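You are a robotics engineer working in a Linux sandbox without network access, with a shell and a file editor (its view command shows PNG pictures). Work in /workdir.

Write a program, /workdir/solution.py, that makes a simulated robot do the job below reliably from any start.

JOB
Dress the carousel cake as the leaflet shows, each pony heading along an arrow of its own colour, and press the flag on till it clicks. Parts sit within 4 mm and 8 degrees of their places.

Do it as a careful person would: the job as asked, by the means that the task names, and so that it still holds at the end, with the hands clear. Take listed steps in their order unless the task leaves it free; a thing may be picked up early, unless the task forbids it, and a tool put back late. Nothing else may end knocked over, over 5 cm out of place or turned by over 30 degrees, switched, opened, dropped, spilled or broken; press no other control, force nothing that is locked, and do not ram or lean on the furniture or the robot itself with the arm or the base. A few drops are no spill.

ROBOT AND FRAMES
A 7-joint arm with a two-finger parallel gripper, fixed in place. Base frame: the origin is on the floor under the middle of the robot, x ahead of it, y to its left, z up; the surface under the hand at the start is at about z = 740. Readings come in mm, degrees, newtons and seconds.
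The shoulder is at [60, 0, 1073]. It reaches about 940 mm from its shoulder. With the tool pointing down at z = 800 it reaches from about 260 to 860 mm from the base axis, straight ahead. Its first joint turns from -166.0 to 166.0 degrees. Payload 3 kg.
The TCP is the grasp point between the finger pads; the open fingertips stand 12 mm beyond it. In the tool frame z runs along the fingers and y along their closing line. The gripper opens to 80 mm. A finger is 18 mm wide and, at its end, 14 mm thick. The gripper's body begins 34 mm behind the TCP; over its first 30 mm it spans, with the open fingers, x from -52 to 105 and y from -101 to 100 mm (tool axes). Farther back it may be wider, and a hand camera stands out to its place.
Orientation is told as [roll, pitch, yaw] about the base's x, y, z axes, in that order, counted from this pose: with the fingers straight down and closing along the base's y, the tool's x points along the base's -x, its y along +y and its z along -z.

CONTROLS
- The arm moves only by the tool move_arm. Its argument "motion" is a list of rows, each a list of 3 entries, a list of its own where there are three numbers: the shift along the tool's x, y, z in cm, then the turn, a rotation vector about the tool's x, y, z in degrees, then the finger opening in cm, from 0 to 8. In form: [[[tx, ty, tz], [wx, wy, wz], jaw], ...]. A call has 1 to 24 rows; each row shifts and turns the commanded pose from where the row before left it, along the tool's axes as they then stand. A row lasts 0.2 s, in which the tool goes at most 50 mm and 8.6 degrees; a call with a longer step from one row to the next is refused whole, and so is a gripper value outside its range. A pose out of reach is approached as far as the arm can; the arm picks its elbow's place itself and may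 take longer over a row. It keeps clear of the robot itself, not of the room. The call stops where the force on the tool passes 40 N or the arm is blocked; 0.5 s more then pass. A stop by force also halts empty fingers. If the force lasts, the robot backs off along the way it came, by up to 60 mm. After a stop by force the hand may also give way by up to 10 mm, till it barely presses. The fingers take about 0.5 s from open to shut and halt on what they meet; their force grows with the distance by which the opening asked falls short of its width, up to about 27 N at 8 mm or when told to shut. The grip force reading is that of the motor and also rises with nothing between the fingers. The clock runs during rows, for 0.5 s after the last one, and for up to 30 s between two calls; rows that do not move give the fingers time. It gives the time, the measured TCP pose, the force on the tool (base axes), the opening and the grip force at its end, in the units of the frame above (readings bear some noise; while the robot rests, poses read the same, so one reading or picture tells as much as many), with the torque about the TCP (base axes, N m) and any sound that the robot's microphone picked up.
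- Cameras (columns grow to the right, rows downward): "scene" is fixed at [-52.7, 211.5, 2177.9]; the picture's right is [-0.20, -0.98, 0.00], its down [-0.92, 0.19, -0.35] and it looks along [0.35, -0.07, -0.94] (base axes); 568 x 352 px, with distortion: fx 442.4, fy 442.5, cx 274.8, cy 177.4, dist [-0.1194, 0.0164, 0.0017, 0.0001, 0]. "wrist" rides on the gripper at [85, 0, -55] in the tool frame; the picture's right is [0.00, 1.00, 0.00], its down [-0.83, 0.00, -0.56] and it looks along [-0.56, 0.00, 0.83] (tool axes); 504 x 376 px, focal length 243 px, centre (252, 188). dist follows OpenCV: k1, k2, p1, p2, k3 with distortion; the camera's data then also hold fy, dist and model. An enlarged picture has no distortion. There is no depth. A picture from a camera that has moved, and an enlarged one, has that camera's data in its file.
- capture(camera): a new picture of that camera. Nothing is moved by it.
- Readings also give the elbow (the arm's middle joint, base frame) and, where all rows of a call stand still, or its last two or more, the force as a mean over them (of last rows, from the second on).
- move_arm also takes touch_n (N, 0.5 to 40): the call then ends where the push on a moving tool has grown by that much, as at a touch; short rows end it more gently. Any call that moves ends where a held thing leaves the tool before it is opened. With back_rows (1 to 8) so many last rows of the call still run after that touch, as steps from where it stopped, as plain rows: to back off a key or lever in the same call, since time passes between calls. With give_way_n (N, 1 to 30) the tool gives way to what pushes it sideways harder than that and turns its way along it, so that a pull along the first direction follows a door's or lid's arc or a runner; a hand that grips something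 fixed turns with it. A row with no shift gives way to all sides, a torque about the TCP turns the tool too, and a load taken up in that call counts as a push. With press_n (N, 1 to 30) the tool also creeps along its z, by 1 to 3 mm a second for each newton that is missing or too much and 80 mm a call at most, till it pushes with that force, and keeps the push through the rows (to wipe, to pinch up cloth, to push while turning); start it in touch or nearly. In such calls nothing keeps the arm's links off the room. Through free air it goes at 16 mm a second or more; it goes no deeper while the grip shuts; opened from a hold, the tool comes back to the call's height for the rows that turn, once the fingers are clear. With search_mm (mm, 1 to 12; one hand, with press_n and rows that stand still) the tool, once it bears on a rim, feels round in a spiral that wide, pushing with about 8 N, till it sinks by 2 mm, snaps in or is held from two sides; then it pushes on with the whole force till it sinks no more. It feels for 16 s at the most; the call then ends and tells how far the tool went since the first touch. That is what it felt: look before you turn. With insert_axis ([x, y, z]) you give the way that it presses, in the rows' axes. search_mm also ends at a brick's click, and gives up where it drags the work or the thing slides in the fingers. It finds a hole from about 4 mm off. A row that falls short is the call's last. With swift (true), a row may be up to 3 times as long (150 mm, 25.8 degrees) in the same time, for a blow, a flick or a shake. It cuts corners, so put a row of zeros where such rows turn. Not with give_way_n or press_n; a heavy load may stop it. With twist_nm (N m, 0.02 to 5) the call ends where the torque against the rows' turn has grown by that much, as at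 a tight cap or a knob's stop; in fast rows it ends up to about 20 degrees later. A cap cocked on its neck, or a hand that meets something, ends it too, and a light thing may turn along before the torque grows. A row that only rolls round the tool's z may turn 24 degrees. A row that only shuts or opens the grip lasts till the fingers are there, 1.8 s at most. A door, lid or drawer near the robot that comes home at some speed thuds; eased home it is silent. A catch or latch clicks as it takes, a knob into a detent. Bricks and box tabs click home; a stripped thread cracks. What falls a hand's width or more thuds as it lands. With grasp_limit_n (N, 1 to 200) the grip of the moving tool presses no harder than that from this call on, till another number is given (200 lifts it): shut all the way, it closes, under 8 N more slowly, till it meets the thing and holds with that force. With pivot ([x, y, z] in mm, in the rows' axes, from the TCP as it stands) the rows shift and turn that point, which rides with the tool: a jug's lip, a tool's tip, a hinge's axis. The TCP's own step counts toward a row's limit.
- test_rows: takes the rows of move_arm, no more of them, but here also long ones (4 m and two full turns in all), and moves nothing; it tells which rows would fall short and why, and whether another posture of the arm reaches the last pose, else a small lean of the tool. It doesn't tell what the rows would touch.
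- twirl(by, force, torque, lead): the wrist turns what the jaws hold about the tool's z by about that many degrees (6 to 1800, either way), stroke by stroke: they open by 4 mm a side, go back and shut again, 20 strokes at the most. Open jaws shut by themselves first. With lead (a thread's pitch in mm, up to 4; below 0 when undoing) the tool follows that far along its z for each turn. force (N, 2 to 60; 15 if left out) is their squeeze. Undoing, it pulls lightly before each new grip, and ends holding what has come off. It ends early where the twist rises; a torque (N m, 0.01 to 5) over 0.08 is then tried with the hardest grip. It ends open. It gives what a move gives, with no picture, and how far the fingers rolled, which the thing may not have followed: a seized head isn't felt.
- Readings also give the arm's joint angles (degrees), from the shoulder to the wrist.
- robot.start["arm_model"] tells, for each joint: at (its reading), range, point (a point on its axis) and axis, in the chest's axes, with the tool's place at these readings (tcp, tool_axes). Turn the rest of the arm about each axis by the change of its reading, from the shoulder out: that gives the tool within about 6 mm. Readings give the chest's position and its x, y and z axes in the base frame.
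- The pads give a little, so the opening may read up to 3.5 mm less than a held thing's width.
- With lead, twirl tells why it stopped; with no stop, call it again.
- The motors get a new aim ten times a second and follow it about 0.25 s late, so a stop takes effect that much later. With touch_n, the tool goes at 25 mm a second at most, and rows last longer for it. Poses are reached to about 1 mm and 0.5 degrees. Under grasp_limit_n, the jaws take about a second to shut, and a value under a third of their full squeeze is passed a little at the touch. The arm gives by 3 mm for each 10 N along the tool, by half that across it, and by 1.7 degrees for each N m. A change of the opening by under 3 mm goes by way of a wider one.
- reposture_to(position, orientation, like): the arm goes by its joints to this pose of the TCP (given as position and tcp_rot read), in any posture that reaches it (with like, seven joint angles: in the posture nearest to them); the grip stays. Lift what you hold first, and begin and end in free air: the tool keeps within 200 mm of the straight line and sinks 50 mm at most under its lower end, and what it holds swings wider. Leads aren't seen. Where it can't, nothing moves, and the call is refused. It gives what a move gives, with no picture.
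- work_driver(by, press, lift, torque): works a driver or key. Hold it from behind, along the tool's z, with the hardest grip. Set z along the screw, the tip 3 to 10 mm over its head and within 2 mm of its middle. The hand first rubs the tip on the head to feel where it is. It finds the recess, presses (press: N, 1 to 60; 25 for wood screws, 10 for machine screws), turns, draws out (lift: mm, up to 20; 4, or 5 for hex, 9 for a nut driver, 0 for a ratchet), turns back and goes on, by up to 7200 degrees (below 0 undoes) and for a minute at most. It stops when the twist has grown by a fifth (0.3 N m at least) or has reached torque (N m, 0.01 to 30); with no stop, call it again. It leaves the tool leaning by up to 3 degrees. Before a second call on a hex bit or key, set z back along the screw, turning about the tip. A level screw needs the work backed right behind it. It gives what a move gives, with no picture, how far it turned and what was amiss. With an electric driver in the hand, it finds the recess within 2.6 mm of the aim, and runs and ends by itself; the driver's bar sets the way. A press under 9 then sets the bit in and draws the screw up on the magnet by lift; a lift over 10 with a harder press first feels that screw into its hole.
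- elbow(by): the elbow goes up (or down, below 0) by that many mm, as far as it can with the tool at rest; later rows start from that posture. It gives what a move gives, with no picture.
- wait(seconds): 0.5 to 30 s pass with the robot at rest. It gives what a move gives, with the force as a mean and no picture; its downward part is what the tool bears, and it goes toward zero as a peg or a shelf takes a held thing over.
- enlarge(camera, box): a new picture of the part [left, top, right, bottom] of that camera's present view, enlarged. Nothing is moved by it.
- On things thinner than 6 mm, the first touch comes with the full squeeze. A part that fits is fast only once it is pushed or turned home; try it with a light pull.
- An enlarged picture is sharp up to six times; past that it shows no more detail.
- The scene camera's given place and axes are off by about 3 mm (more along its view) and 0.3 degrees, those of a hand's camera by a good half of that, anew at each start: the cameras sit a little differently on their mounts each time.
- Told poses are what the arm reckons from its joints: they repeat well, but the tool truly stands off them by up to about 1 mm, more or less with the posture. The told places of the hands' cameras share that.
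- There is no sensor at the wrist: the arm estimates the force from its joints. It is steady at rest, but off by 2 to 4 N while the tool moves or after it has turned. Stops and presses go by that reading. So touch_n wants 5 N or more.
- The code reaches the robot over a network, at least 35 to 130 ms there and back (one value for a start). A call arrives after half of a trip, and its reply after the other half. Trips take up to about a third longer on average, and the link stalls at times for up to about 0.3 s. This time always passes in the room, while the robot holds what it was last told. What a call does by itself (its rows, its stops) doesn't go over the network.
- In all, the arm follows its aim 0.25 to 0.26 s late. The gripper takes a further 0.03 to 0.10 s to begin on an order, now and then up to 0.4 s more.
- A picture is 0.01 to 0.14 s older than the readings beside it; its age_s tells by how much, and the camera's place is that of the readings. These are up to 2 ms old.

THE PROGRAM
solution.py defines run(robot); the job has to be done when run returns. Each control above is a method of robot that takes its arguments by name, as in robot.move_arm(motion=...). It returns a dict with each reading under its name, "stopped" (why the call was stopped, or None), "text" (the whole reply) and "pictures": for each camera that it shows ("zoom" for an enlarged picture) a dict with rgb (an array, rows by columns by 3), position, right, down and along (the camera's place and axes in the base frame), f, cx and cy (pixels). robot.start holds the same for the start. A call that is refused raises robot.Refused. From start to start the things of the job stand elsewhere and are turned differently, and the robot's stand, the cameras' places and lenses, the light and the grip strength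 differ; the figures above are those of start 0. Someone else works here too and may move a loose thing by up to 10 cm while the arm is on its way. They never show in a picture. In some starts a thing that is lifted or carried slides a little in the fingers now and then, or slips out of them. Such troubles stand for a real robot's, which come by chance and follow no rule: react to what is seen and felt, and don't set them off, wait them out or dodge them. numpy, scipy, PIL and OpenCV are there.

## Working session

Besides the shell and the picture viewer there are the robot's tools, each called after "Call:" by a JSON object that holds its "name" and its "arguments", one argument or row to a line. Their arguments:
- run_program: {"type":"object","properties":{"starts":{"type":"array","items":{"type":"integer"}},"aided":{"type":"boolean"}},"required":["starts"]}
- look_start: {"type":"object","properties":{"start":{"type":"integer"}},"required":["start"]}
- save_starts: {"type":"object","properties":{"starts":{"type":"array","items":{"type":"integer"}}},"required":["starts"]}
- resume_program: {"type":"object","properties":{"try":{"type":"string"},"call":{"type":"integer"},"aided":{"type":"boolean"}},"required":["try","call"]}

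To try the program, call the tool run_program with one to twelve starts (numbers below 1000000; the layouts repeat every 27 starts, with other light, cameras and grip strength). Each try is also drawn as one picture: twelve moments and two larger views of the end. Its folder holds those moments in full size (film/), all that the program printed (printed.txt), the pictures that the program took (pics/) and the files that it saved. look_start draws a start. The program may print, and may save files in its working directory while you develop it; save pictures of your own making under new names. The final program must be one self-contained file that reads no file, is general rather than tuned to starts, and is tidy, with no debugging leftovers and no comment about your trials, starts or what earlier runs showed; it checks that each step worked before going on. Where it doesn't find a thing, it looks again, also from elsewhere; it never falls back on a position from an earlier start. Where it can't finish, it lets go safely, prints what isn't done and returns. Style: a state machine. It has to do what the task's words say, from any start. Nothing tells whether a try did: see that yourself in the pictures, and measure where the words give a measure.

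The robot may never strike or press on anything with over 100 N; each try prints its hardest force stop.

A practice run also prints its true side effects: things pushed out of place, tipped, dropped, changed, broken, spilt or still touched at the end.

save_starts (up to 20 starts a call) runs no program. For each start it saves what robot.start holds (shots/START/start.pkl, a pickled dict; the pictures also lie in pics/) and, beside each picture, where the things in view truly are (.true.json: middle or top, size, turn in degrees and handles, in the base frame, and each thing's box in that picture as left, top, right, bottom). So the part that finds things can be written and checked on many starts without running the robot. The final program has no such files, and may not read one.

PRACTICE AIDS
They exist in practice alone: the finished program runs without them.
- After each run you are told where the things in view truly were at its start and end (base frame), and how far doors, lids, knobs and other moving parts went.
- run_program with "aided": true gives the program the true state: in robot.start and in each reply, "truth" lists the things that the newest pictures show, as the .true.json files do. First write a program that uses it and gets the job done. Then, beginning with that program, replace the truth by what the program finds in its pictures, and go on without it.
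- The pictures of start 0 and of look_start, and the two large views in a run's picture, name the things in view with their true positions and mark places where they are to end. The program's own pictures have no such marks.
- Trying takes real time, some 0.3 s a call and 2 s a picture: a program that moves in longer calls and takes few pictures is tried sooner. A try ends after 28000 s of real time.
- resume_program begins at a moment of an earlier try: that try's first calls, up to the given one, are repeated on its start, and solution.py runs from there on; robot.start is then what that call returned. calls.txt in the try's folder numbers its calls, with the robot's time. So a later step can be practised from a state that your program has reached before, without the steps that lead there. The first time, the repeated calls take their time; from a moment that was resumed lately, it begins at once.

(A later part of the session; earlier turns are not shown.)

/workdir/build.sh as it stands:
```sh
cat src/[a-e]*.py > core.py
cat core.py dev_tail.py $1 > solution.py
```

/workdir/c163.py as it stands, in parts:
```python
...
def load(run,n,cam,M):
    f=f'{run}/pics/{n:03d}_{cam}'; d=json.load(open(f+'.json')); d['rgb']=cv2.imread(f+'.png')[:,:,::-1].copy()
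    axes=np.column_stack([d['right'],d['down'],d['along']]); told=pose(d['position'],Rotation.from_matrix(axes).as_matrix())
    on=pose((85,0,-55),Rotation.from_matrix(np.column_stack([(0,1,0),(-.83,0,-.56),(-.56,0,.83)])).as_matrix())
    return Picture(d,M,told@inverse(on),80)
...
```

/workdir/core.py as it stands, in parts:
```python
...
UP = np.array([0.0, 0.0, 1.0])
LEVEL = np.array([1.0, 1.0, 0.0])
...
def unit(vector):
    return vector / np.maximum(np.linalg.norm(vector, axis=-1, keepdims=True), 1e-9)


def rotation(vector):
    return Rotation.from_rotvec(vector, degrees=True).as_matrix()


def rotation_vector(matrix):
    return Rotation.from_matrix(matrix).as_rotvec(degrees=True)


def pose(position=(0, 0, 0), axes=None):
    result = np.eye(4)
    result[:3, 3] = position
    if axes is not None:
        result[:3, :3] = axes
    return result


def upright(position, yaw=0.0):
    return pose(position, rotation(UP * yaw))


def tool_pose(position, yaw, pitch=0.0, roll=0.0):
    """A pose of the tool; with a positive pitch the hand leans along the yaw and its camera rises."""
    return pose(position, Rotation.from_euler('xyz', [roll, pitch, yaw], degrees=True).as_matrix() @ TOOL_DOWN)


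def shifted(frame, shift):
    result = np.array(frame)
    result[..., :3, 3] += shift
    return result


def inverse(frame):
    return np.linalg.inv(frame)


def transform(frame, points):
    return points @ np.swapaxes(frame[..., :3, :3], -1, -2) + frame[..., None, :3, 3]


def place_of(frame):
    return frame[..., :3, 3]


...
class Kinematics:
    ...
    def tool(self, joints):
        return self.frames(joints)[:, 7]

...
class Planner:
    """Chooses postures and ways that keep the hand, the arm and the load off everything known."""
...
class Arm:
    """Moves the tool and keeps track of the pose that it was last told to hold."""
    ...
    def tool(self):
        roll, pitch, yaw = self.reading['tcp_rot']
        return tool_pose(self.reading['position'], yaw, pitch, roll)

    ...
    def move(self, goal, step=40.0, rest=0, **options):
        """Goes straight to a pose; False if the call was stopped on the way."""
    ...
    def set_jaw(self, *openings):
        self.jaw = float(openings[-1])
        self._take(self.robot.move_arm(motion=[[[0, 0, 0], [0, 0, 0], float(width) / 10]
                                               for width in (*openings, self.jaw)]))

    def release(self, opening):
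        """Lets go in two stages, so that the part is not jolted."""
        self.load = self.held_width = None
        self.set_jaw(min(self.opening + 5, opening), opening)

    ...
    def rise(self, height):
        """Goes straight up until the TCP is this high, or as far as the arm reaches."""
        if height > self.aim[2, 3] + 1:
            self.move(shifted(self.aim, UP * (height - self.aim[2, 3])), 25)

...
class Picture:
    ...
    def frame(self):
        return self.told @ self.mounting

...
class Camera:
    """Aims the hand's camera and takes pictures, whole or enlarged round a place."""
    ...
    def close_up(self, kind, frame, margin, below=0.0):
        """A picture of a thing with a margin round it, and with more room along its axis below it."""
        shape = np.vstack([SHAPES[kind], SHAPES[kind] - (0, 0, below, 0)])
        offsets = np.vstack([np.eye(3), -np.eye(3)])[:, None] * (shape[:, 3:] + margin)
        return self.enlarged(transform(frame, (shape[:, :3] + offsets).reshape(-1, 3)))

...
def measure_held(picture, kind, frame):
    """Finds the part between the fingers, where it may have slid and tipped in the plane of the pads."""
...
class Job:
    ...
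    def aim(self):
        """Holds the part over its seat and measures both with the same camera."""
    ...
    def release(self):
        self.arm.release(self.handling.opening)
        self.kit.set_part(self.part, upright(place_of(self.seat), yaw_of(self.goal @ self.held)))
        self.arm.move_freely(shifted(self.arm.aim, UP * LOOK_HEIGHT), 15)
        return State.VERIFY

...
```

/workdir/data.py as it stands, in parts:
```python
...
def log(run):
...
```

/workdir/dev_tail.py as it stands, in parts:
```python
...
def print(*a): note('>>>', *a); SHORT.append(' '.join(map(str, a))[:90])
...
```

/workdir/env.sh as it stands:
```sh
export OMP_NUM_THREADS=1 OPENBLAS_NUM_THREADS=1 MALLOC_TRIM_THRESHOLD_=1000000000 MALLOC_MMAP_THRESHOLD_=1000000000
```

```bash
cd /workdir; cp good_037.py solution.py; awk '/== bead/{f=1} f' runs/039_start193/out.txt | grep -v "pic$" | awk '/== flag/{exit} 1' | cut -c1-230
```

```text
== bead cost 8.2 [ 581. -464.  740.] -> [ 416. -382.  993.] tilt 30 1s
bead:SIGHT_TIP n365 t586.7
     measure_standing tip support 0.83 moved [0.3 0.2 0.2] tilt 0.0 yaw 0.0
bead:APPROACH n368 t589.1
     measure_standing bead support 0.64 moved [-0.7  0.1 -0.1] tilt 0.0 yaw 0.0
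     measure_standing flag support 0.52 moved [-0.7 -0.8 -0. ] tilt 0.0 yaw 0.4
     measure_standing bead support 0.86 moved [-1.  -0.7 -0.4] tilt 0.0 yaw 0.0
bead:GRASP n374 t594.9
      T [579.7, -464.2, 771.4] [0.0, 30.2, 14.9] F [-1.5, 0.9, 1.2] op 42.1 [('pole', [417.0, -382.0, 915.0], -120.0), ('canopy', [417.0, -382.0, 958.0], -135.0), ('bead', [581.0, -464.0, 750.0], -21.0), ('flag', [534.0, -500.0, 7
  [377] move t598.4 [580.8, -465.0, 763.7] [0.0, 30.2, 14.9] F[2.0, -0.8, 0.1] op42.1 ['stopped in row 3: the force on the tool changed by as much as was asked; the commanded pose now lies on the ro']
      T [580.8, -465.0, 763.7] [0.0, 30.2, 14.9] F [2.0, -0.8, 0.1] op 42.1 [('pole', [417.0, -382.0, 915.0], -120.0), ('canopy', [418.0, -382.0, 958.0], -135.0), ('bead', [581.0, -464.0, 750.0], -21.0), ('flag', [534.0, -500.0, 7
>>> GRASP, bead: the fingers met something
bead:RECOVER n378 t598.4
bead:CHOOSE n379 t600.0
== bead cost 38.7 [ 580. -464.  739.] -> [ 416. -382.  993.] tilt 15 1s
bead:SIGHT_TIP n380 t601.6
     measure_standing tip support 0.75 moved [ 2.1 -1.1  0.6] tilt 0.0 yaw 0.0
bead:APPROACH n385 t608.5
     measure_standing bead support 0.65 moved [ 1.2  0.2 -0.1] tilt 0.0 yaw 0.0
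     measure_standing flag support 0.43 moved [ 0.5 -0.7  0. ] tilt 0.0 yaw -0.6
     measure_standing bead support 0.86 moved [ 1.9 -0.   0.2] tilt 0.0 yaw 0.0
bead:GRASP n392 t616.4
      T [581.5, -464.1, 769.8] [-0.2, -15.1, 165.1] F [-1.2, 0.6, 0.6] op 42.1 [('pole', [417.0, -382.0, 915.0], -120.0), ('canopy', [418.0, -382.0, 958.0], -135.0), ('bead', [581.0, -464.0, 750.0], -21.0), ('flag', [534.0, -500.0
      T [581.5, -465.1, 756.3] [-0.2, -15.0, 165.1] F [1.4, -0.7, 0.8] op 42.1 [('pole', [417.0, -382.0, 915.0], -120.0), ('canopy', [418.0, -382.0, 958.0], -135.0), ('bead', [581.0, -464.0, 750.0], -21.0), ('flag', [534.0, -500.0
      T [581.5, -464.4, 756.3] [-0.2, -15.0, 165.1] F [1.0, -0.8, -0.3] op 23.8 [('pole', [417.0, -382.0, 915.0], -120.0), ('canopy', [418.0, -382.0, 958.0], -135.0), ('bead', [581.0, -464.0, 750.0], -22.0), ('flag', [534.0, -500.
bead:LIFT n398 t620.9
      T [581.2, -464.1, 786.1] [-0.2, -15.0, 165.1] F [0.2, -0.9, -1.6] op 23.8 [('pole', [417.0, -382.0, 915.0], -120.0), ('canopy', [418.0, -382.0, 958.0], -135.0), ('bead', [580.0, -464.0, 780.0], -22.0), ('flag', [534.0, -500.
      T [581.4, -464.5, 876.6] [-0.2, -15.0, 165.1] F [-0.5, 0.0, 0.1] op 23.8 [('pole', [417.0, -382.0, 915.0], -120.0), ('canopy', [418.0, -382.0, 958.0], -135.0), ('bead', [581.0, -464.0, 870.0], -22.0), ('flag', [534.0, -500.0
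     measure_held bead support 0.77 moved [-1.5  0.8 -0.5] tilt 0.0 yaw -0.0
bead:CARRY n403 t623.7
      T [510.4, -434.7, 1005.9] [4.7, -17.8, 151.5] F [1.7, -0.7, -2.1] op 23.8 [('pole', [417.0, -382.0, 915.0], -120.0), ('canopy', [418.0, -382.0, 958.0], -135.0), ('bead', [509.0, -434.0, 1000.0], -34.0), ('flag', [534.0, -500
      T [416.3, -382.2, 1120.1] [0.0, -15.3, 135.3] F [0.7, -0.5, 0.1] op 23.8 [('pole', [417.0, -382.0, 915.0], -120.0), ('canopy', [418.0, -382.0, 958.0], -135.0), ('bead', [416.0, -381.0, 1114.0], -52.0), ('flag', [534.0, -500.
      T [416.3, -382.2, 1090.4] [0.0, -15.2, 135.3] F [0.2, -0.9, 1.2] op 23.8 [('pole', [417.0, -382.0, 915.0], -120.0), ('canopy', [418.0, -382.0, 958.0], -135.0), ('bead', [416.0, -381.0, 1084.0], -52.0), ('flag', [534.0, -500.
bead:AIM n409 t630.1
      T [418.0, -383.0, 1076.7] [0.0, -15.2, 135.3] F [0.3, -1.1, 0.8] op 23.8 [('pole', [417.0, -382.0, 915.0], -120.0), ('canopy', [418.0, -382.0, 958.0], -135.0), ('bead', [417.0, -382.0, 1071.0], -52.0), ('flag', [534.0, -500.
     measure_held bead support 0.79 moved [-0.7  1.2 -0.4] tilt 0.1 yaw 0.0
   seat moved [ 2.1 -1.1  0. ] goal moved [ 2.7 -2.1  0.3] 0.1
bead:INSERT n412 t631.0
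  [413] move t634.7 [419.1, -383.8, 1054.0] [0.0, -15.3, 135.3] F[1.1, 0.1, -0.9] op23.8 
      T [419.1, -383.8, 1054.0] [0.0, -15.3, 135.3] F [1.1, 0.1, -0.9] op 23.8 [('pole', [417.0, -382.0, 915.0], -120.0), ('canopy', [418.0, -382.0, 958.0], -135.0), ('bead', [418.0, -383.0, 1048.0], -52.0), ('flag', [534.0, -500.
  [415] move t635.7 [419.0, -384.0, 1046.3] [0.0, -15.2, 135.3] F[-0.2, -0.3, 1.0] op23.8 
      T [419.0, -384.0, 1046.3] [0.0, -15.2, 135.3] F [-0.2, -0.3, 1.0] op 23.8 [('pole', [417.0, -382.0, 915.0], -120.0), ('canopy', [418.0, -382.0, 958.0], -135.0), ('bead', [419.0, -383.0, 1040.0], -52.0), ('flag', [534.0, -500
  [417] move t638.7 [418.9, -383.7, 1011.4] [0.0, -15.3, 135.3] F[-0.8, 2.4, 0.1] op23.8 
      T [418.9, -383.7, 1011.4] [0.0, -15.3, 135.3] F [-0.8, 2.4, 0.1] op 23.8 [('pole', [418.0, -382.0, 915.0], -120.0), ('canopy', [418.0, -383.0, 958.0], -135.0), ('bead', [418.0, -383.0, 1005.0], -52.0), ('flag', [534.0, -500.
bead:RELEASE n418 t638.7
      T [419.8, -384.0, 1011.3] [-0.1, -15.1, 135.3] F [-0.5, 0.8, -1.4] op 41.7 [('pole', [417.0, -382.0, 915.0], -120.0), ('canopy', [417.0, -382.0, 958.0], -135.0), ('bead', [417.0, -382.0, 1004.0], -52.0), ('flag', [534.0, -50
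      T [419.5, -383.8, 1056.3] [-0.1, -15.1, 135.3] F [1.6, 1.7, -3.2] op 41.7 [('pole', [417.0, -382.0, 915.0], -120.0), ('canopy', [417.0, -382.0, 958.0], -135.0), ('bead', [417.0, -382.0, 1004.0], -52.0), ('flag', [534.0, -500
bead:VERIFY n422 t641.6
     measure_standing bead support 0.77 moved [-0.2 -0.   0.2] tilt 0.0 yaw -0.0
bead:CHOOSE n424 t642.8
```

```bash
cd /workdir; sed -n 360,462p runs/038_start197/calls.txt | awk '{printf "%s:%s@%s ", $1, substr($4,1,3), $2}'; echo; ls runs/038_start197/pics/*.png | xargs -n1 basename | sed 's/.png//' | tail -12 | tr '\n' ' '; awk '/== flag/{f=1} f' runs/039_start197/out.txt | grep -v "pic$" | cut -c1-200 | tail -50
```

```text
360:mov@594.4 361:enl@594.5 362:enl@596.4 363:mov@598.0 364:mov@598.9 365:mov@601.5 366:mov@603.0 367:mov@604.2 368:enl@604.2 369:mov@606.0 370:mov@607.4 371:rep@610.3 372:rep@613.3 373:mov@614.0 374:enl@614.0 375:mov@615.1 376:rep@617.4 377:rep@618.8 378:cap@618.8 379:mov@621.6 380:enl@621.7 381:mov@623.6 382:mov@624.8 383:mov@626.5 384:mov@627.6 385:mov@629.8 386:enl@629.8 387:rep@634.1 388:rep@635.5 389:rep@636.6 390:mov@637.4 391:enl@637.4 392:mov@640.9 393:rep@641.7 394:mov@642.5 395:enl@642.5 396:mov@646.7 397:mov@647.6 398:mov@652.4 399:mov@654.3 400:mov@655.5 401:enl@655.5 402:mov@657.0 403:mov@659.5 404:rep@660.7 405:mov@661.4 406:enl@661.5 407:mov@662.6 408:rep@664.5 409:rep@666.2 410:cap@666.3 411:mov@667.4 412:enl@667.4 413:mov@669.3 414:mov@670.5 415:mov@671.6 416:mov@672.8 417:mov@674.1 418:enl@674.2 419:rep@678.3 420:rep@680.1 421:mov@680.9 422:enl@680.9 423:mov@684.8 424:mov@685.8 425:mov@688.7 426:mov@690.3 427:mov@691.4 428:enl@691.5 429:mov@692.6 430:mov@694.8 431:rep@696.2 432:rep@697.7 433:mov@698.6 434:enl@698.7 435:mov@699.8 436:rep@702.6 437:rep@705.4 438:rep@707.0 439:cap@707.0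 440:mov@708.2 441:enl@708.3 442:mov@710.3 443:mov@711.5 444:mov@712.6 445:mov@713.8 446:mov@715.1 447:enl@715.2 448:rep@726.2 449:rep@729.0 450:rep@731.8 451:mov@732.5 452:enl@732.6 453:mov@743.0 454:mov@744.0 455:mov@745.9 456:mov@747.7 457:mov@748.8 458:enl@748.9 459:mov@750.1 460:rep@751.9 461:rep@753.6 462:mov@754.9 
449_zoom 453_wrist 455_zoom 462_zoom 466_zoom 472_zoom 478_zoom 484_wrist 486_zoom 492_zoom 497_zoom 504_zoom == flag cost 8.0 [535.  19. 752.] -> [ 505.  218. 1014.] tilt 0 2s
flag:SIGHT_TIP n436 t667.0
     measure_standing tip support 0.80 moved [-0.4 -0.6  0.3] tilt 0.0 yaw 0.0
flag:APPROACH n440 t670.8
     measure_standing flag support 0.58 moved [-0.3  1.4 -0. ] tilt 0.0 yaw -0.5
     measure_standing flag support 0.62 moved [-0.4  0.8  0.1] tilt 0.0 yaw 0.1
flag:GRASP n447 t680.4
      T [536.5, 21.2, 806.8] [-0.2, 0.0, 60.1] F [-0.3, 1.2, -0.4] op 23.5 [('pole', [504.0, 217.0, 915.0], -90.0), ('canopy', [504.0, 217.0, 958.0], -30.0), ('bead', [505.0, 217.0, 1004.0], -65.0), (
      T [536.4, 20.7, 792.0] [-0.2, 0.0, 60.1] F [0.3, -0.5, 0.3] op 23.5 [('pole', [504.0, 217.0, 915.0], -90.0), ('canopy', [504.0, 217.0, 958.0], -30.0), ('bead', [505.0, 217.0, 1004.0], -65.0), ('
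      T [536.3, 20.7, 792.1] [-0.2, 0.0, 60.1] F [0.3, -0.8, 0.4] op 3.4 [('pole', [504.0, 217.0, 915.0], -90.0), ('canopy', [504.0, 217.0, 958.0], -30.0), ('bead', [505.0, 217.0, 1004.0], -65.0), ('f
flag:LIFT n453 t685.0
      T [535.5, 20.5, 821.7] [-0.2, 0.0, 60.1] F [-0.1, 0.4, -0.7] op 3.4 [('pole', [504.0, 217.0, 915.0], -90.0), ('canopy', [504.0, 217.0, 958.0], -30.0), ('bead', [505.0, 217.0, 1004.0], -65.0), ('
      T [535.7, 21.4, 911.9] [-0.2, 0.1, 60.1] F [-0.3, 0.8, -3.2] op 3.4 [('pole', [504.0, 217.0, 915.0], -90.0), ('canopy', [504.0, 217.0, 958.0], -30.0), ('bead', [505.0, 217.0, 1004.0], -65.0), ('
     measure_held flag support 0.59 moved [0.5 1.7 0.7] tilt 0.0 yaw -4.7
flag:CARRY n458 t687.6
      T [535.6, 21.1, 1119.9] [-0.4, 0.1, 60.0] F [1.0, -0.1, -0.6] op 3.4 [('pole', [504.0, 217.0, 915.0], -90.0), ('canopy', [504.0, 217.0, 958.0], -30.0), ('bead', [505.0, 217.0, 1004.0], -65.0), (
      T [530.1, 119.4, 1121.6] [0.0, -0.2, -12.2] F [0.4, -3.4, 0.2] op 3.4 [('pole', [504.0, 217.0, 915.0], -90.0), ('canopy', [504.0, 217.0, 958.0], -30.0), ('bead', [505.0, 217.0, 1004.0], -65.0), 
      T [504.2, 217.5, 1123.9] [-0.1, 0.0, -84.1] F [1.2, -4.8, -0.5] op 3.4 [('pole', [504.0, 217.0, 915.0], -90.0), ('canopy', [504.0, 217.0, 958.0], -30.0), ('bead', [505.0, 217.0, 1004.0], -65.0),
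flag:AIM n464 t704.7
      T [503.9, 217.6, 1099.8] [-0.1, 0.0, -84.7] F [1.8, -3.2, 1.2] op 3.4 [('pole', [504.0, 217.0, 915.0], -90.0), ('canopy', [504.0, 217.0, 958.0], -30.0), ('bead', [505.0, 217.0, 1004.0], -65.0), 
     measure_held flag support 0.61 moved [-1.   0.3  0.4] tilt 0.1 yaw -0.5
   seat moved [-0.4 -0.6  0. ] goal moved [ 1.  -0.3 -0.4] 0.5
flag:INSERT n467 t705.5
  [468] move t720.2 [505.2, 216.5, 1076.8] [-0.1, 0.0, -84.1] F[0.4, 0.0, -0.2] op3.4 
      T [505.2, 216.5, 1076.8] [-0.1, 0.0, -84.1] F [0.4, 0.0, -0.2] op 3.4 [('pole', [504.0, 217.0, 915.0], -90.0), ('canopy', [504.0, 217.0, 958.0], -30.0), ('bead', [505.0, 217.0, 1004.0], -65.0), 
  [470] move t721.2 [505.3, 216.9, 1068.4] [-0.1, 0.0, -84.1] F[-1.3, -0.4, 1.0] op3.4 
      T [505.3, 216.9, 1068.4] [-0.1, 0.0, -84.1] F [-1.3, -0.4, 1.0] op 3.4 [('pole', [504.0, 217.0, 915.0], -90.0), ('canopy', [504.0, 217.0, 958.0], -30.0), ('bead', [505.0, 217.0, 1004.0], -65.0),
  [472] move t723.2 [506.4, 217.6, 1054.3] [0.0, 0.3, -84.2] F[-1.7, 1.2, 9.3] op3.4 ['heard: snap']
      T [506.4, 217.6, 1054.3] [0.0, 0.3, -84.2] F [-1.7, 1.2, 9.3] op 3.4 [('pole', [505.0, 218.0, 915.0], -90.0), ('canopy', [505.0, 218.0, 958.0], -30.0), ('bead', [506.0, 218.0, 1004.0], -65.0), (
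flag:RELEASE n473 t723.2
      T [506.3, 217.6, 1054.4] [0.0, 0.3, -84.2] F [-1.0, 0.1, -1.2] op 23.8 [('pole', [505.0, 216.0, 915.0], -90.0), ('canopy', [505.0, 216.0, 958.0], -30.0), ('bead', [506.0, 216.0, 1004.0], -65.0),
      T [505.3, 216.3, 1094.8] [0.0, 0.3, -84.2] F [-0.8, -0.4, -2.3] op 23.8 [('pole', [505.0, 216.0, 915.0], -90.0), ('canopy', [505.0, 216.0, 958.0], -30.0), ('bead', [506.0, 216.0, 1004.0], -65.0)
flag:VERIFY n477 t726.5
     measure_standing flag support 0.68 moved [ 0.7 -1.1  0.2] tilt 0.9 yaw -0.8
flag:CHOOSE n479 t727.8
:WITHDRAW n479 t727.8
>>> The carousel is dressed and the flag has clicked.
```

```bash
cd /workdir; . ./env.sh; cat > hk7.py <<'E'


def run(robot):
    import builtins
    pl = Planner(dict(pickle.load(open('/workdir/start193.pkl', 'rb')))) if 'arm_model' not in robot.start else Planner(robot.start)
    arm = Arm(robot, pl)
    def show(tag):
        r = arm.reading
        T = robot.capture(camera='scene').get('truth', [])
        builtins.print(tag, r['position'], r['tcp_rot'], 'F', r['wrist_force'], 'op', r['opening'], [(t['name'].split()[-1], [round(v) for v in t['centre']]) for t in T if t['name'].split()[-1] in ('pole', 'canopy', 'bead')])
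    show('at')
    robot.capture(camera='wrist')
    arm.jaw = 0
    z = arm.aim[2, 3]
    for dz in (5, 10, 20, 35, 55):
        arm.rise(z + dz); show(dz)
    robot.capture(camera='wrist')
E
ls shots | head -30; python3 - <<'E'
import pickle,glob
L=pickle.load(open('runs/039_start193/log.pkl','rb')); pickle.dump(L[0]['reply'],open('start193.pkl','wb')); print(L[0]['reply'].keys())
E
sh build.sh hk7.py
```

```text
0
1
10
11
12
13
14
15
16
17
18
19
2
20
21
22
23
24
25
26
27
28
29
3
4
5
6
7
8
9
dict_keys(['stopped', 't', 'position', 'tcp_rot', 'wrist_force', 'ft_torque', 'opening', 'finger_force', 'joint angles', 'elbow', 'chest position', 'chest axes', 'truth', 'arm_model'])
```

Call:
{"name": "resume_program", "arguments": {
  "try": "038_start193",
  "call": 404,
  "aided": true
}}

```text
start 193: the program ran to its end; ended at 644 s after 13 calls; force stops 0; side effects: carousel pole on the floor; carousel canopy on the floor; carousel pole is still touched; carousel bead is still touched; picture: runs/040_start193/film.png
truly, at the start (base frame, mm): iced cake middle [417.0, -382.0, 791.0], turned -135.0 degrees; pink pony biscuit middle [629.0, -49.0, 782.0], turned -135.0 degrees; blue pony biscuit middle [624.0, -167.0, 782.0], turned -135.0 degrees; yellow pony biscuit middle [743.0, -162.0, 782.0], turned 45.0 degrees; pink pony biscuit middle [681.0, -224.0, 782.0], turned 45.0 degrees; blue pony biscuit middle [686.0, -106.0, 782.0], turned -135.0 degrees; yellow pony biscuit middle [568.0, -111.0, 782.0], turned -135.0 degrees; candy stick middle [516.0, -162.0, 819.0], turned -135.0 degrees; candy stick middle [573.0, -219.0, 819.0], turned -135.0 degrees; candy stick middle [629.0, -276.0, 819.0], turned -135.0 degrees; candy stick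 middle [477.0, -201.0, 819.0], turned -135.0 degrees; candy stick middle [534.0, -258.0, 819.0], turned -135.0 degrees; candy stick middle [591.0, -314.0, 819.0], turned -135.0 degrees; centre pole middle [350.0, -572.0, 863.0], turned -135.0 degrees; striped canopy middle [123.0, -658.0, 788.0], turned 170.0 degrees; wooden bead middle [581.0, -464.0, 750.0], turned -21.0 degrees
truly, at the end (base frame, mm): iced cake middle [417.0, -382.0, 791.0], turned -135.0 degrees; pink pony biscuit middle [436.0, -314.0, 846.0], turned 165.0 degrees; blue pony biscuit middle [367.0, -332.0, 846.0], turned -135.0 degrees; yellow pony biscuit middle [484.0, -364.0, 846.0], turned 105.0 degrees; pink pony biscuit middle [399.0, -449.0, 846.0], turned -15.0 degrees; blue pony biscuit middle [467.0, -431.0, 846.0], turned 45.0 degrees; yellow pony biscuit middle [349.0, -400.0, 846.0], turned -75.0 degrees; candy stick middle [368.0, -432.0, 871.0], turned 167.0 degrees; candy stick middle [485.0, -400.0, 871.0], turned -135.0 degrees; candy stick middle [435.0, -450.0, 871.0], turned -163.0 degrees; candy stick middle [467.0, -333.0, 871.0], turned -135.0 degrees; candy stick middle [350.0, -364.0, 871.0], turned -165.0 degrees; centre pole middle [354.0, -318.0, 916.0], turned -124.0 degrees; striped canopy middle [333.0, -298.0, 948.0], turned -135.0 degrees; wooden bead middle [418.0, -383.0, 1082.0], turned -69.0 degrees; pennant flag middle [534.0, -500.0, 774.0], turned -34.0 degrees
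at [418.8, -384.6, 1033.0] [0.1, -14.7, 135.3] F [0.5, -2.1, 1.1] op 22.2 [('pole', [416, -381, 915]), ('canopy', [416, -382, 958]), ('bead', [418, -384, 1028])]
5 [419.2, -383.6, 1037.0] [-0.2, -15.0, 135.4] F [-0.4, -1.9, -0.7] op 22.2 [('pole', [416, -381, 919]), ('canopy', [416, -381, 962]), ('bead', [419, -383, 1032])]
10 [419.0, -383.7, 1043.2] [-0.2, -15.0, 135.3] F [1.8, -0.7, -1.5] op 22.2 [('pole', [416, -381, 925]), ('canopy', [416, -381, 968]), ('bead', [419, -383, 1038])]
20 [419.1, -383.6, 1051.9] [-0.2, -15.1, 135.3] F [0.1, -1.0, -1.8] op 22.2 [('pole', [416, -381, 934]), ('canopy', [416, -381, 977]), ('bead', [418, -383, 1047])]
35 [419.0, -383.7, 1067.4] [-0.2, -15.2, 135.3] F [2.4, -2.7, -0.8] op 22.2 [('pole', [405, -370, 941]), ('canopy', [404, -370, 984]), ('bead', [419, -383, 1062])]
55 [419.1, -383.9, 1087.4] [-0.2, -15.2, 135.3] F [-0.1, 0.0, -0.1] op 22.2 [('pole', [376, -340, 934]), ('canopy', [364, -328, 974]), ('bead', [419, -383, 1082])]
```

```bash
cd /workdir; cp good_037.py solution.py; ls runs/040_start193/pics; . ./env.sh; python3 - <<'E'
import cv2,glob,numpy as np
fs=sorted(glob.glob('runs/040_start193/pics/*wrist.png'))
ims=[cv2.resize(cv2.imread(f)[150:376,150:354],None,fx=2.6,fy=2.6,interpolation=cv2.INTER_CUBIC) for f in fs[-2:]]
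a=cv2.imread('runs/038_start193/pics/444_zoom.png'); a=cv2.copyMakeBorder(a,0,ims[0].shape[0]-a.shape[0],0,0,0)
cv2.imwrite('pics/s.png',np.hstack([a]+ims))
E
grep -n "class Ball" -A32 src/d2_models.py; grep -n "BEAD" src/a_geometry.py; grep -n "'bead'" src/d2_models.py
```

```text
450_scene.json
450_scene.png
451_wrist.json
451_wrist.png
453_scene.json
453_scene.png
455_scene.json
455_scene.png
457_scene.json
457_scene.png
459_scene.json
459_scene.png
461_scene.json
461_scene.png
462_wrist.json
462_wrist.png
54:class Ball:
55-    """A ball on the z axis, cut off above and below at a distance from its middle."""
56-
57-    def __init__(self, radius, height, cut=np.inf):
58-        self.radius, self.middle, self.cut = radius, UP * height, cut
59-        self.rims = [ring(np.sqrt(radius ** 2 - cut ** 2), side * cut, 0.7) for side in (-1, 1) if cut < radius]
60-
61-    def edges(self, eye):
62-        sight = eye - self.middle
63-        sine = self.radius / np.linalg.norm(sight)
64-        across = unit(np.cross(sight, [0.01, 1, 0]))
65-        axes = np.array([across, np.cross(unit(sight), across), unit(sight)])
66-        points, directions = (rows @ axes for rows in ring(self.radius * np.sqrt(1 - sine ** 2), self.radius * sine, 1))
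67-        whole = np.abs(points[:, 2]) < self.cut
68-        edges = [(points[whole] + self.middle, directions[whole])]
69-        for points, directions in self.rims:
70-            flat_faces_eye, ball_faces_eye = (points * (sight - points))[:, 2] > 0, points @ sight > self.radius ** 2
71-            outermost = flat_faces_eye != ball_faces_eye
72-            edges.append((points[outermost] + self.middle, directions[outermost]))
73-        return joined(edges)
74-
75-    def holds(self, points):
76-        offsets = points - self.middle
77-        return (np.linalg.norm(offsets, axis=-1) < self.radius - 0.3) & (np.abs(offsets[..., 2]) < self.cut - 0.1)
78-
79-
80-class Plate:
81-    """An outline in the x-z plane, given a thickness along y."""
82-
83-    def __init__(self, outline, thickness, spacing=1.5):
84-        self.outline, self.half = np.array(outline, float), thickness / 2
85-        points, directions = along_outline(self.outline, spacing)
86-        self.faces = [(in_xz(points, y), in_xz(directions)) for y in (-self.half, self.half)]
30:BEAD_HEIGHT = 20.0
31:BEAD_DEPTH = 32.0
166:    'bead': [Ball(12.45, 9.85, 10), Marks(ring(5.1, -0.15, 0.7), ring(5.1, 19.85, 0.7))],
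```

View /workdir/pics/s.png

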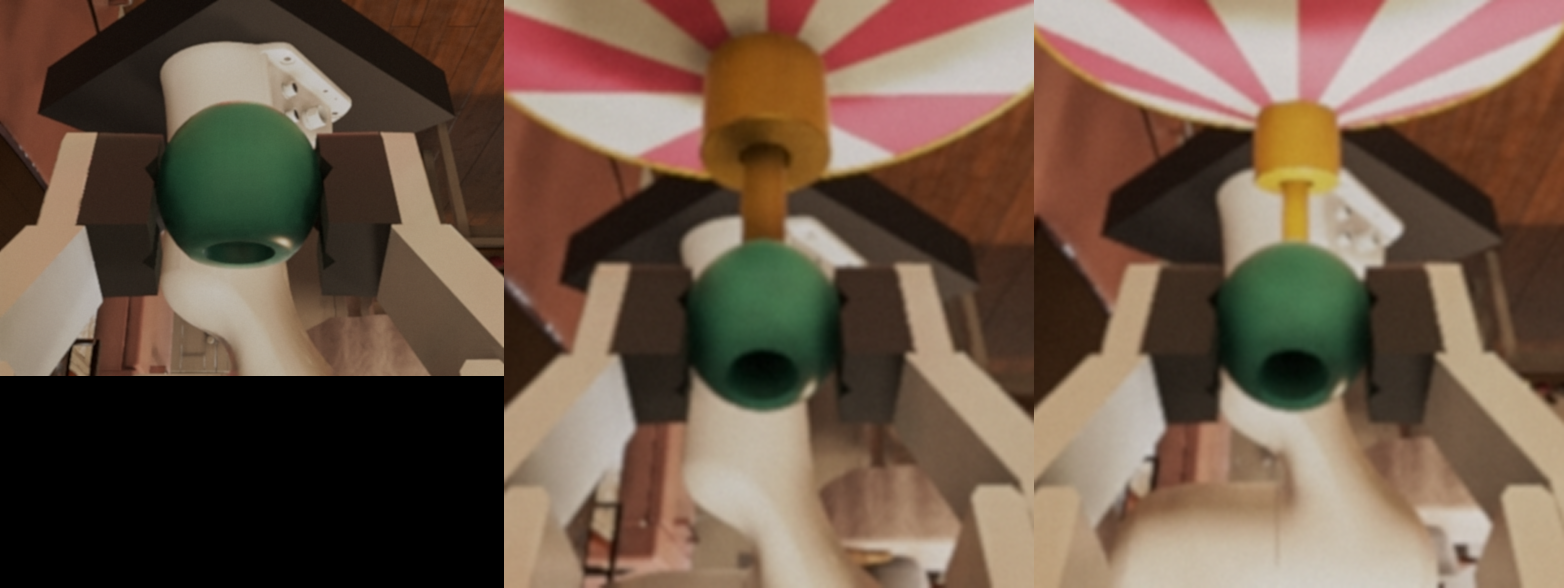

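```bash
cd /workdir; . ./env.sh; cat > hk7.py <<'E'


def run(robot):
    import builtins
    pl = Planner(dict(pickle.load(open('/workdir/start193.pkl', 'rb'))))
    arm = Arm(robot, pl); cam = Camera(robot, arm)
    cam.mounting[:] = pickle.load(open('/workdir/runs/039_start193/log.pkl', 'rb'))[-1]['extra']['mounting']
    held = [inverse(arm.tool) @ upright(place_of(arm.tool) - UP * 16, 0)]
    def show(tag):
        r = arm.reading
        T = robot.capture(camera='scene').get('truth', [])
        f = arm.tool @ held[0]
        s = measure_held(cam.close_up('bead', f, 10, 11), 'bead', f); held[0] = inverse(arm.tool) @ s.frame
        builtins.print(tag, r['position'], 'F', r['wrist_force'], 'op', r['opening'], [(t['name'].split()[-1][0], [round(v) for v in t['centre']]) for t in T if t['name'].split()[-1] in ('pole', 'bead', 'cake')], 'sup %.2f' % s.support, 'axis', np.degrees(s.frame[:2, 2]).round(), 'foot', place_of(s.frame).round(1))
        return s.frame
    f = show('at')
    arm.jaw = 0
    way = -unit(f[:3, 2] * LEVEL); a0 = arm.aim
    for d in (4, 8, 11, 14):
        ok = arm.move(shifted(a0, way * d), 2, touch_n=8); show(d)
        if not ok: break
    arm.move(shifted(a0, way * 3), 2, touch_n=8); show('back')
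    arm.move(shifted(arm.aim, UP * -22), 2, touch_n=8); show('down')
E
sh build.sh hk7.py
```

```text
(no output)
```

Call:
{"name": "resume_program", "arguments": {
  "try": "038_start193",
  "call": 404,
  "aided": true
}}

```text
start 193: the program ran to its end; ended at 661 s after 21 calls; force stops 0; side effects: carousel bead is still touched; picture: runs/041_start193/film.png
truly, at the start (base frame, mm): iced cake middle [417.0, -382.0, 791.0], turned -135.0 degrees; pink pony biscuit middle [629.0, -49.0, 782.0], turned -135.0 degrees; blue pony biscuit middle [624.0, -167.0, 782.0], turned -135.0 degrees; yellow pony biscuit middle [743.0, -162.0, 782.0], turned 45.0 degrees; pink pony biscuit middle [681.0, -224.0, 782.0], turned 45.0 degrees; blue pony biscuit middle [686.0, -106.0, 782.0], turned -135.0 degrees; yellow pony biscuit middle [568.0, -111.0, 782.0], turned -135.0 degrees; candy stick middle [516.0, -162.0, 819.0], turned -135.0 degrees; candy stick middle [573.0, -219.0, 819.0], turned -135.0 degrees; candy stick middle [629.0, -276.0, 819.0], turned -135.0 degrees; candy stick middle [477.0, -201.0, 819.0], turned -135.0 degrees; candy stick middle [534.0, -258.0, 819.0], turned -135.0 degrees; candy stick middle [591.0, -314.0, 819.0], turned -135.0 degrees; centre pole middle [350.0, -572.0, 863.0], turned -135.0 degrees; striped canopy middle [123.0, -658.0, 788.0], turned 170.0 degrees; wooden bead middle [581.0, -464.0, 750.0], turned -21.0 degrees
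truly, at the end (base frame, mm): iced cake middle [417.0, -382.0, 791.0], turned -135.0 degrees; pink pony biscuit middle [436.0, -314.0, 846.0], turned 165.0 degrees; blue pony biscuit middle [367.0, -332.0, 846.0], turned -135.0 degrees; pink pony biscuit middle [399.0, -449.0, 846.0], turned -15.0 degrees; yellow pony biscuit middle [349.0, -400.0, 846.0], turned -75.0 degrees; candy stick middle [368.0, -432.0, 871.0], turned 167.0 degrees; candy stick middle [350.0, -364.0, 871.0], turned -165.0 degrees; centre pole middle [416.0, -380.0, 915.0], turned -120.0 degrees; striped canopy middle [414.0, -380.0, 958.0], turned -135.0 degrees; wooden bead middle [416.0, -382.0, 1028.0], turned -69.0 degrees; pennant flag middle [534.0, -500.0, 774.0], turned -34.0 degrees; cake parts board middle [415.0, -380.0, 758.0], turned -135.0 degrees; carousel leaflet middle [391.0, -768.0, 873.0], turned -135.0 degrees
at [418.8, -384.6, 1033.0] F [0.5, -2.1, 1.1] op 22.2 [('c', [417, -382, 791]), ('p', [417, -381, 915]), ('b', [419, -384, 1028])] sup 0.66 axis [ 16. -16.] foot [ 415.6 -380.8 1017.4]
4 [416.4, -380.7, 1033.4] F [2.0, -1.2, 2.5] op 22.2 [('c', [417, -382, 791]), ('p', [415, -380, 915]), ('b', [416, -380, 1028])] sup 0.62 axis [ 17. -16.] foot [ 413.4 -377.6 1018.3]
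8 [413.7, -378.1, 1033.6] F [0.8, -0.2, 3.3] op 22.2 [('c', [417, -382, 791]), ('p', [414, -378, 915]), ('b', [413, -378, 1028])] sup 0.64 axis [ 17. -16.] foot [ 410.3 -374.8 1017.9]
11 [411.1, -376.3, 1033.8] F [-0.3, 0.5, 2.4] op 22.2 [('c', [417, -382, 791]), ('p', [413, -378, 915]), ('b', [411, -376, 1028])] sup 0.68 axis [ 17. -16.] foot [ 408.2 -372.8 1018.3]
14 [408.7, -374.0, 1033.8] F [0.5, -1.3, 4.0] op 22.2 [('c', [417, -382, 791]), ('p', [412, -377, 915]), ('b', [408, -373, 1029])] sup 0.65 axis [ 17. -16.] foot [ 405.3 -370.4 1018.3]
back [416.3, -381.6, 1034.3] F [0.6, 0.8, 2.8] op 22.2 [('c', [417, -382, 791]), ('p', [416, -380, 915]), ('b', [416, -381, 1029])] sup 0.65 axis [ 17. -16.] foot [ 413.4 -378.5 1018.8]
down [416.8, -382.0, 1033.8] F [0.6, -0.5, 0.6] op 22.2 [('c', [417, -382, 791]), ('p', [416, -380, 915]), ('b', [416, -382, 1028])] sup 0.63 axis [ 17. -16.] foot [ 414.  -379.1 1018.4]
```

```bash
cd /workdir; . ./env.sh; cat > hk7.py <<'E'


def run(robot):
    import builtins
    pl = Planner(dict(pickle.load(open('/workdir/start193.pkl', 'rb'))))
    arm = Arm(robot, pl); cam = Camera(robot, arm)
    cam.mounting[:] = pickle.load(open('/workdir/runs/039_start193/log.pkl', 'rb'))[-1]['extra']['mounting']
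    def show(tag):
        r = arm.reading
        T = robot.capture(camera='scene').get('truth', []); robot.capture(camera='wrist')
        builtins.print(tag, r['position'], r['tcp_rot'], 'F', r['wrist_force'], 'op', r['opening'], [(t['name'].split()[-1][0], [round(v) for v in t['centre']]) for t in T if t['name'].split()[-1] in ('pole', 'bead')])
    f = upright(place_of(arm.tool) - UP * 16, 0)
    f = measure_held(cam.close_up('bead', f, 10, 11), 'bead', f).frame
    mid = transform(f, UP[None] * 10)[0]
    arm.release(42); show('open')
    arm.move(shifted(arm.aim, UP * 30)); show('up')
    g = tool_pose(mid + UP * 35, 45, 0)
    arm.move(g); arm.move(shifted(g, UP * -30), 5, touch_n=10); show('down')
    arm.set_jaw(0); show('shut')
    turn = rotation_vector(f[:3, :3]) ; turn = np.degrees(np.cross(f[:3, 2], UP))
    pivot = transform(f, UP[None] * 4)[0]; a0 = arm.aim
    for share in (0.5, 1.0):
        T = pose(pivot) @ pose(axes=rotation(turn * share)) @ pose(-pivot)
        arm.move(T @ a0, 2, touch_n=10); show(share)
    arm.move(shifted(arm.aim, UP * -22), 2, touch_n=8); show('lower')
    arm.release(42); show('open')
E
sh build.sh hk7.py
```

```text
(no output)
```

Call:
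{"name": "resume_program", "arguments": {
  "try": "038_start193",
  "call": 404,
  "aided": true
}}

```text
start 193: the program ran to its end; ended at 657 s after 27 calls; force stops 0; side effects: none; picture: runs/042_start193/film.png
truly, at the start (base frame, mm): iced cake middle [417.0, -382.0, 791.0], turned -135.0 degrees; pink pony biscuit middle [629.0, -49.0, 782.0], turned -135.0 degrees; blue pony biscuit middle [624.0, -167.0, 782.0], turned -135.0 degrees; yellow pony biscuit middle [743.0, -162.0, 782.0], turned 45.0 degrees; pink pony biscuit middle [681.0, -224.0, 782.0], turned 45.0 degrees; blue pony biscuit middle [686.0, -106.0, 782.0], turned -135.0 degrees; yellow pony biscuit middle [568.0, -111.0, 782.0], turned -135.0 degrees; candy stick middle [516.0, -162.0, 819.0], turned -135.0 degrees; candy stick middle [573.0, -219.0, 819.0], turned -135.0 degrees; candy stick middle [629.0, -276.0, 819.0], turned -135.0 degrees; candy stick middle [477.0, -201.0, 819.0], turned -135.0 degrees; candy stick middle [534.0, -258.0, 819.0], turned -135.0 degrees; candy stick middle [591.0, -314.0, 819.0], turned -135.0 degrees; centre pole middle [350.0, -572.0, 863.0], turned -135.0 degrees; striped canopy middle [123.0, -658.0, 788.0], turned 170.0 degrees; wooden bead middle [581.0, -464.0, 750.0], turned -21.0 degrees
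truly, at the end (base frame, mm): iced cake middle [417.0, -382.0, 791.0], turned -135.0 degrees; pink pony biscuit middle [436.0, -314.0, 846.0], turned 165.0 degrees; blue pony biscuit middle [367.0, -332.0, 846.0], turned -135.0 degrees; pink pony biscuit middle [399.0, -449.0, 846.0], turned -15.0 degrees; yellow pony biscuit middle [349.0, -400.0, 846.0], turned -75.0 degrees; candy stick middle [368.0, -432.0, 871.0], turned 167.0 degrees; candy stick middle [350.0, -364.0, 871.0], turned -165.0 degrees; centre pole middle [418.0, -382.0, 915.0], turned -120.0 degrees; striped canopy middle [417.0, -382.0, 958.0], turned -135.0 degrees; wooden bead middle [418.0, -382.0, 1004.0], turned -67.0 degrees; pennant flag middle [534.0, -500.0, 774.0], turned -34.0 degrees; cake parts board middle [415.0, -380.0, 758.0], turned -135.0 degrees; carousel leaflet middle [391.0, -768.0, 873.0], turned -135.0 degrees
open [419.2, -383.6, 1033.1] [-0.2, -15.2, 135.3] F [1.0, -2.0, 0.4] op 42.1 [('p', [417, -381, 915]), ('b', [417, -381, 1004])]
up [418.7, -383.3, 1062.8] [-0.2, -15.1, 135.4] F [1.6, -1.1, -2.3] op 42.1 [('p', [417, -381, 915]), ('b', [417, -381, 1004])]
down [418.5, -383.6, 1031.6] [0.3, -0.2, 44.9] F [0.2, 2.3, 0.8] op 42.1 [('p', [417, -381, 915]), ('b', [417, -381, 1004])]
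shut [418.5, -383.6, 1031.7] [0.3, -0.1, 44.9] F [-0.1, 2.2, 0.8] op 6.6 [('p', [418, -382, 915]), ('b', [419, -384, 1004])]
0.5 [416.2, -381.7, 1031.9] [-11.0, -0.1, 44.9] F [-0.2, -1.5, 1.1] op 6.6 [('p', [418, -382, 915]), ('b', [419, -383, 1004])]
1.0 [414.5, -380.1, 1032.0] [-22.7, -0.3, 44.9] F [-4.0, 1.0, 0.9] op 7.0 [('p', [418, -382, 915]), ('b', [419, -383, 1004])]
lower [415.2, -380.7, 1032.1] [-22.7, -0.3, 44.9] F [0.7, 0.9, 0.5] op 7.0 [('p', [418, -383, 915]), ('b', [419, -384, 1004])]
open [415.1, -380.7, 1031.8] [-22.6, -0.3, 44.9] F [2.3, 0.8, 0.3] op 42.1 [('p', [418, -382, 915]), ('b', [418, -382, 1004])]
```

```bash
cd /workdir; cp good_037.py solution.py; grep -H "short of its seat" runs/0{2[1-9],3}*/out.txt runs/0{28,32,33,37,38}*/printed.txt 2>/dev/null | grep -v "pony" | sed 's/runs.//' | cut -c1-110; echo; grep -h "short of its seat" runs/0{28,32,33,37,38}*/printed.txt | grep pony | sort | uniq -c; echo; grep -h -v "short of\|is dressed" runs/0{28,32,33,37,38}*/printed.txt | sed 's/\(pink\|blue\|yellow\) //' | sort | uniq -c | sort -rn
```

```text
035_start130/out.txt:>>> The stick stopped 5 mm short of its seat.
035_start130/out.txt:>>> The stick stopped 5 mm short of its seat.
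036_start181/out.txt:>>> The stick stopped 18 mm short of its seat.
036_start181/out.txt:>>> The stick stopped 18 mm short of its seat.
028_start141/printed.txt:The bead stopped 3 mm short of its seat.
028_start141/printed.txt:The bead stopped 3 mm short of its seat.
028_start150/printed.txt:The bead stopped 30 mm short of its seat.
028_start150/printed.txt:The bead stopped 3 mm short of its seat.
038_start193/printed.txt:The bead stopped 22 mm short of its seat.

      1 The blue pony stopped 11 mm short of its seat.
      1 The blue pony stopped 3 mm short of its seat.
      2 The pink pony stopped 10 mm short of its seat.
      1 The pink pony stopped 11 mm short of its seat.
      1 The pink pony stopped 3 mm short of its seat.
      1 The pink pony stopped 31 mm short of its seat.
      1 The pink pony stopped 34 mm short of its seat.
      2 The pink pony stopped 7 mm short of its seat.
      4 The pink pony stopped 8 mm short of its seat.
      1 The yellow pony stopped 3 mm short of its seat.

      7 LIFT, stick: the part has slid too far to be carried
      5 LIFT, pony: the part has slid too far to be carried
      3 GRASP, bead: the fingers met something
      3 CALIBRATE, no part: the cake is not where it was seen
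      3 AIM, pony: the cake is not where it was seen
      2 LIFT, canopy: the part has slid too far to be carried
      2 INSERT, pony: the part does not go into its seat
      1 VERIFY, bead: the part does not stand where it was set down
      1 Not done: canopy, stick, stick, stick, stick, stick, stick, pony, bead, flag.
      1 Not done: bead, flag.
      1 GRASP, bead: the fingers did not close on the part
      1 CARRY, bead: the part has tipped too far in the fingers
      1 APPROACH, pony: the part is not where it was seen
      1 APPROACH, bead: the part has been moved
      1 AIM, pony: the part has tipped too far in the fingers
      1 AIM, bead: the part has tipped too far in the fingers
      1 A pony was not found.
      1 A bead was not found.
```

```bash
cd /workdir; . ./env.sh; cat > ev_tip.py <<'E'
from data import *
for r in sorted(glob.glob('runs/025_*')+glob.glob('runs/026_*')+glob.glob('runs/035_*')+glob.glob('runs/036_*')+glob.glob('runs/039_*')):
    T=open(r+'/out.txt').read(); L=log(r)
    for kind in ('bead',):
        I=[e for e in L if e['tag']==kind+':INSERT' and e['extra']['seat'][2,3]>900]
        if not I: continue
        e=I[0]; x=e['extra']; tool=e['tool']; cam=tool[:3,:3]@np.array([-.56,0,.83]); d=unit(cam*LEVEL)
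        off=place_of(x['seat']-x['cake'])
        tilt=np.degrees(np.arccos(-cam[2]))
        last=[q for q in I if q['extra']['seat'] is x['seat'] or True][-1]
        mv=place_of(last['tool']-x['cake'])
        V=[q for q in L if q['tag']==kind+':VERIFY' and q['n']>last['n']]
        print(r[5:],'view %.0f'%tilt,'tip along %.1f across %.1f'%(off@d,np.cross(d,off)[2]),'tool-axis along %.1f across %.1f'%(mv@d,np.cross(d,mv)[2]),'op',I[0]['opening'],last['opening'],len(I))
E
python3 ev_tip.py | sort -k3 -n
```

```text
025_start34 view 3 tip along -0.2 across 1.2 tool-axis along 1.1 across 0.9 op 22.3 22.3 3
035_start168 view 3 tip along 0.5 across -1.3 tool-axis along 0.5 across -0.2 op 22.4 22.2 3
036_start141 view 4 tip along 0.5 across -0.6 tool-axis along 1.6 across 0.2 op 22.2 22.2 3
025_start79 view 11 tip along 0.2 across -0.1 tool-axis along -0.6 across -0.5 op 23.7 23.7 3
036_start58 view 12 tip along 0.3 across 0.2 tool-axis along 0.3 across 0.4 op 22.4 22.4 3
036_start72 view 18 tip along -0.8 across 1.1 tool-axis along 1.9 across 0.7 op 23.7 23.7 3
025_start72 view 19 tip along -0.3 across 0.3 tool-axis along -0.5 across -0.2 op 24.0 24.0 3
026_start114 view 19 tip along 0.5 across -0.1 tool-axis along -0.2 across -0.8 op 23.9 23.9 3
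035_start125 view 19 tip along 0.2 across 0.3 tool-axis along -0.7 across 1.0 op 22.5 22.5 3
036_start116 view 19 tip along 0.2 across -0.4 tool-axis along -0.1 across -0.1 op 22.2 22.2 3
039_start197 view 19 tip along 0.2 across -0.7 tool-axis along 1.1 across -0.4 op 23.4 23.5 3
025_start35 view 20 tip along 0.7 across 0.5 tool-axis along -0.7 across -0.6 op 22.4 22.4 3
035_start130 view 20 tip along -0.4 across 0.1 tool-axis along -1.5 across 0.6 op 22.4 22.4 3
036_start157 view 20 tip along 0.4 across 0.3 tool-axis along 0.8 across 0.6 op 22.5 22.5 3
036_start39 view 33 tip along 0.2 across 0.2 tool-axis along -1.0 across 0.1 op 22.4 22.4 3
025_start36 view 34 tip along -0.0 across 0.3 tool-axis along 0.7 across 0.4 op 23.8 23.8 3
025_start38 view 34 tip along -2.0 across 0.2 tool-axis along -2.2 across 0.2 op 22.4 22.4 3
025_start39 view 34 tip along -0.1 across 0.7 tool-axis along -0.1 across 0.8 op 22.4 22.4 3
025_start40 view 34 tip along -0.1 across 0.4 tool-axis along 0.1 across 0.4 op 22.5 22.5 3
025_start41 view 34 tip along -0.5 across -0.5 tool-axis along -0.5 across -0.1 op 22.7 22.7 3
025_start73 view 34 tip along -0.6 across -0.0 tool-axis along -1.3 across -0.4 op 22.3 22.3 3
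026_start112 view 34 tip along 1.1 across -0.4 tool-axis along -0.1 across -0.7 op 22.2 22.2 3
026_start117 view 34 tip along -0.5 across 0.4 tool-axis along -0.7 across 0.5 op 23.8 23.8 3
026_start130 view 34 tip along -1.2 across 0.8 tool-axis along -2.0 across 1.3 op 23.8 23.8 3
026_start131 view 34 tip along 1.1 across 0.8 tool-axis along 0.6 across 0.2 op 22.4 22.4 3
026_start132 view 34 tip along -0.1 across 0.6 tool-axis along 0.9 across 0.2 op 23.2 23.6 3
035_start117 view 34 tip along 0.5 across -0.2 tool-axis along 1.5 across -0.7 op 24.0 24.0 3
035_start131 view 34 tip along 1.5 across 0.6 tool-axis along 0.4 across -1.3 op 24.0 24.0 3
035_start132 view 34 tip along 0.7 across 0.3 tool-axis along 1.7 across 0.7 op 23.2 23.2 3
035_start164 view 34 tip along -0.3 across -0.3 tool-axis along -0.3 across -0.0 op 22.4 22.4 3
035_start181 view 34 tip along 0.2 across 1.4 tool-axis along 0.5 across 0.4 op 23.7 23.7 3
036_start154 view 34 tip along -0.1 across -0.1 tool-axis along -0.8 across -0.0 op 23.4 23.4 3
036_start164 view 34 tip along -1.0 across -0.7 tool-axis along -3.5 across -0.6 op 22.0 22.0 3
036_start181 view 34 tip along 0.2 across 0.3 tool-axis along 0.7 across -0.1 op 23.7 23.7 3
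036_start36 view 34 tip along 0.0 across 0.7 tool-axis along -0.2 across -0.0 op 23.8 22.1 3
036_start73 view 34 tip along -0.8 across 0.2 tool-axis along -0.8 across 1.0 op 23.8 23.8 3
026_start134 view 47 tip along -0.9 across -0.8 tool-axis along 0.1 across -1.1 op 22.3 22.3 3
036_start167 view 48 tip along -2.5 across 0.3 tool-axis along -4.5 across 1.0 op 22.2 22.2 3
025_start57 view 49 tip along 1.4 across -0.7 tool-axis along 2.2 across -0.4 op 22.6 22.6 3
026_start113 view 49 tip along -0.3 across 0.2 tool-axis along -2.0 across 0.7 op 22.4 22.4 3
026_start116 view 49 tip along 0.2 across -0.2 tool-axis along -1.7 across 0.7 op 22.4 22.4 3
026_start123 view 49 tip along -0.1 across -0.3 tool-axis along -0.4 across -0.4 op 23.6 23.6 3
026_start124 view 49 tip along 0.2 across 0.3 tool-axis along -0.1 across 0.4 op 22.3 22.3 3
026_start125 view 49 tip along -0.3 across -0.1 tool-axis along -1.9 across -0.5 op 22.5 22.5 3
035_start124 view 49 tip along -1.2 across 0.4 tool-axis along -1.4 across 0.5 op 22.3 22.3 3
035_start167 view 49 tip along -2.0 across 0.5 tool-axis along -3.6 across 0.4 op 22.2 22.2 3
039_start193 view 49 tip along -2.3 across -0.7 tool-axis along -3.2 across -0.6 op 23.8 23.8 3
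035_start123 view 50 tip along -1.0 across -0.5 tool-axis along -1.8 across -0.1 op 22.3 22.3 3
```

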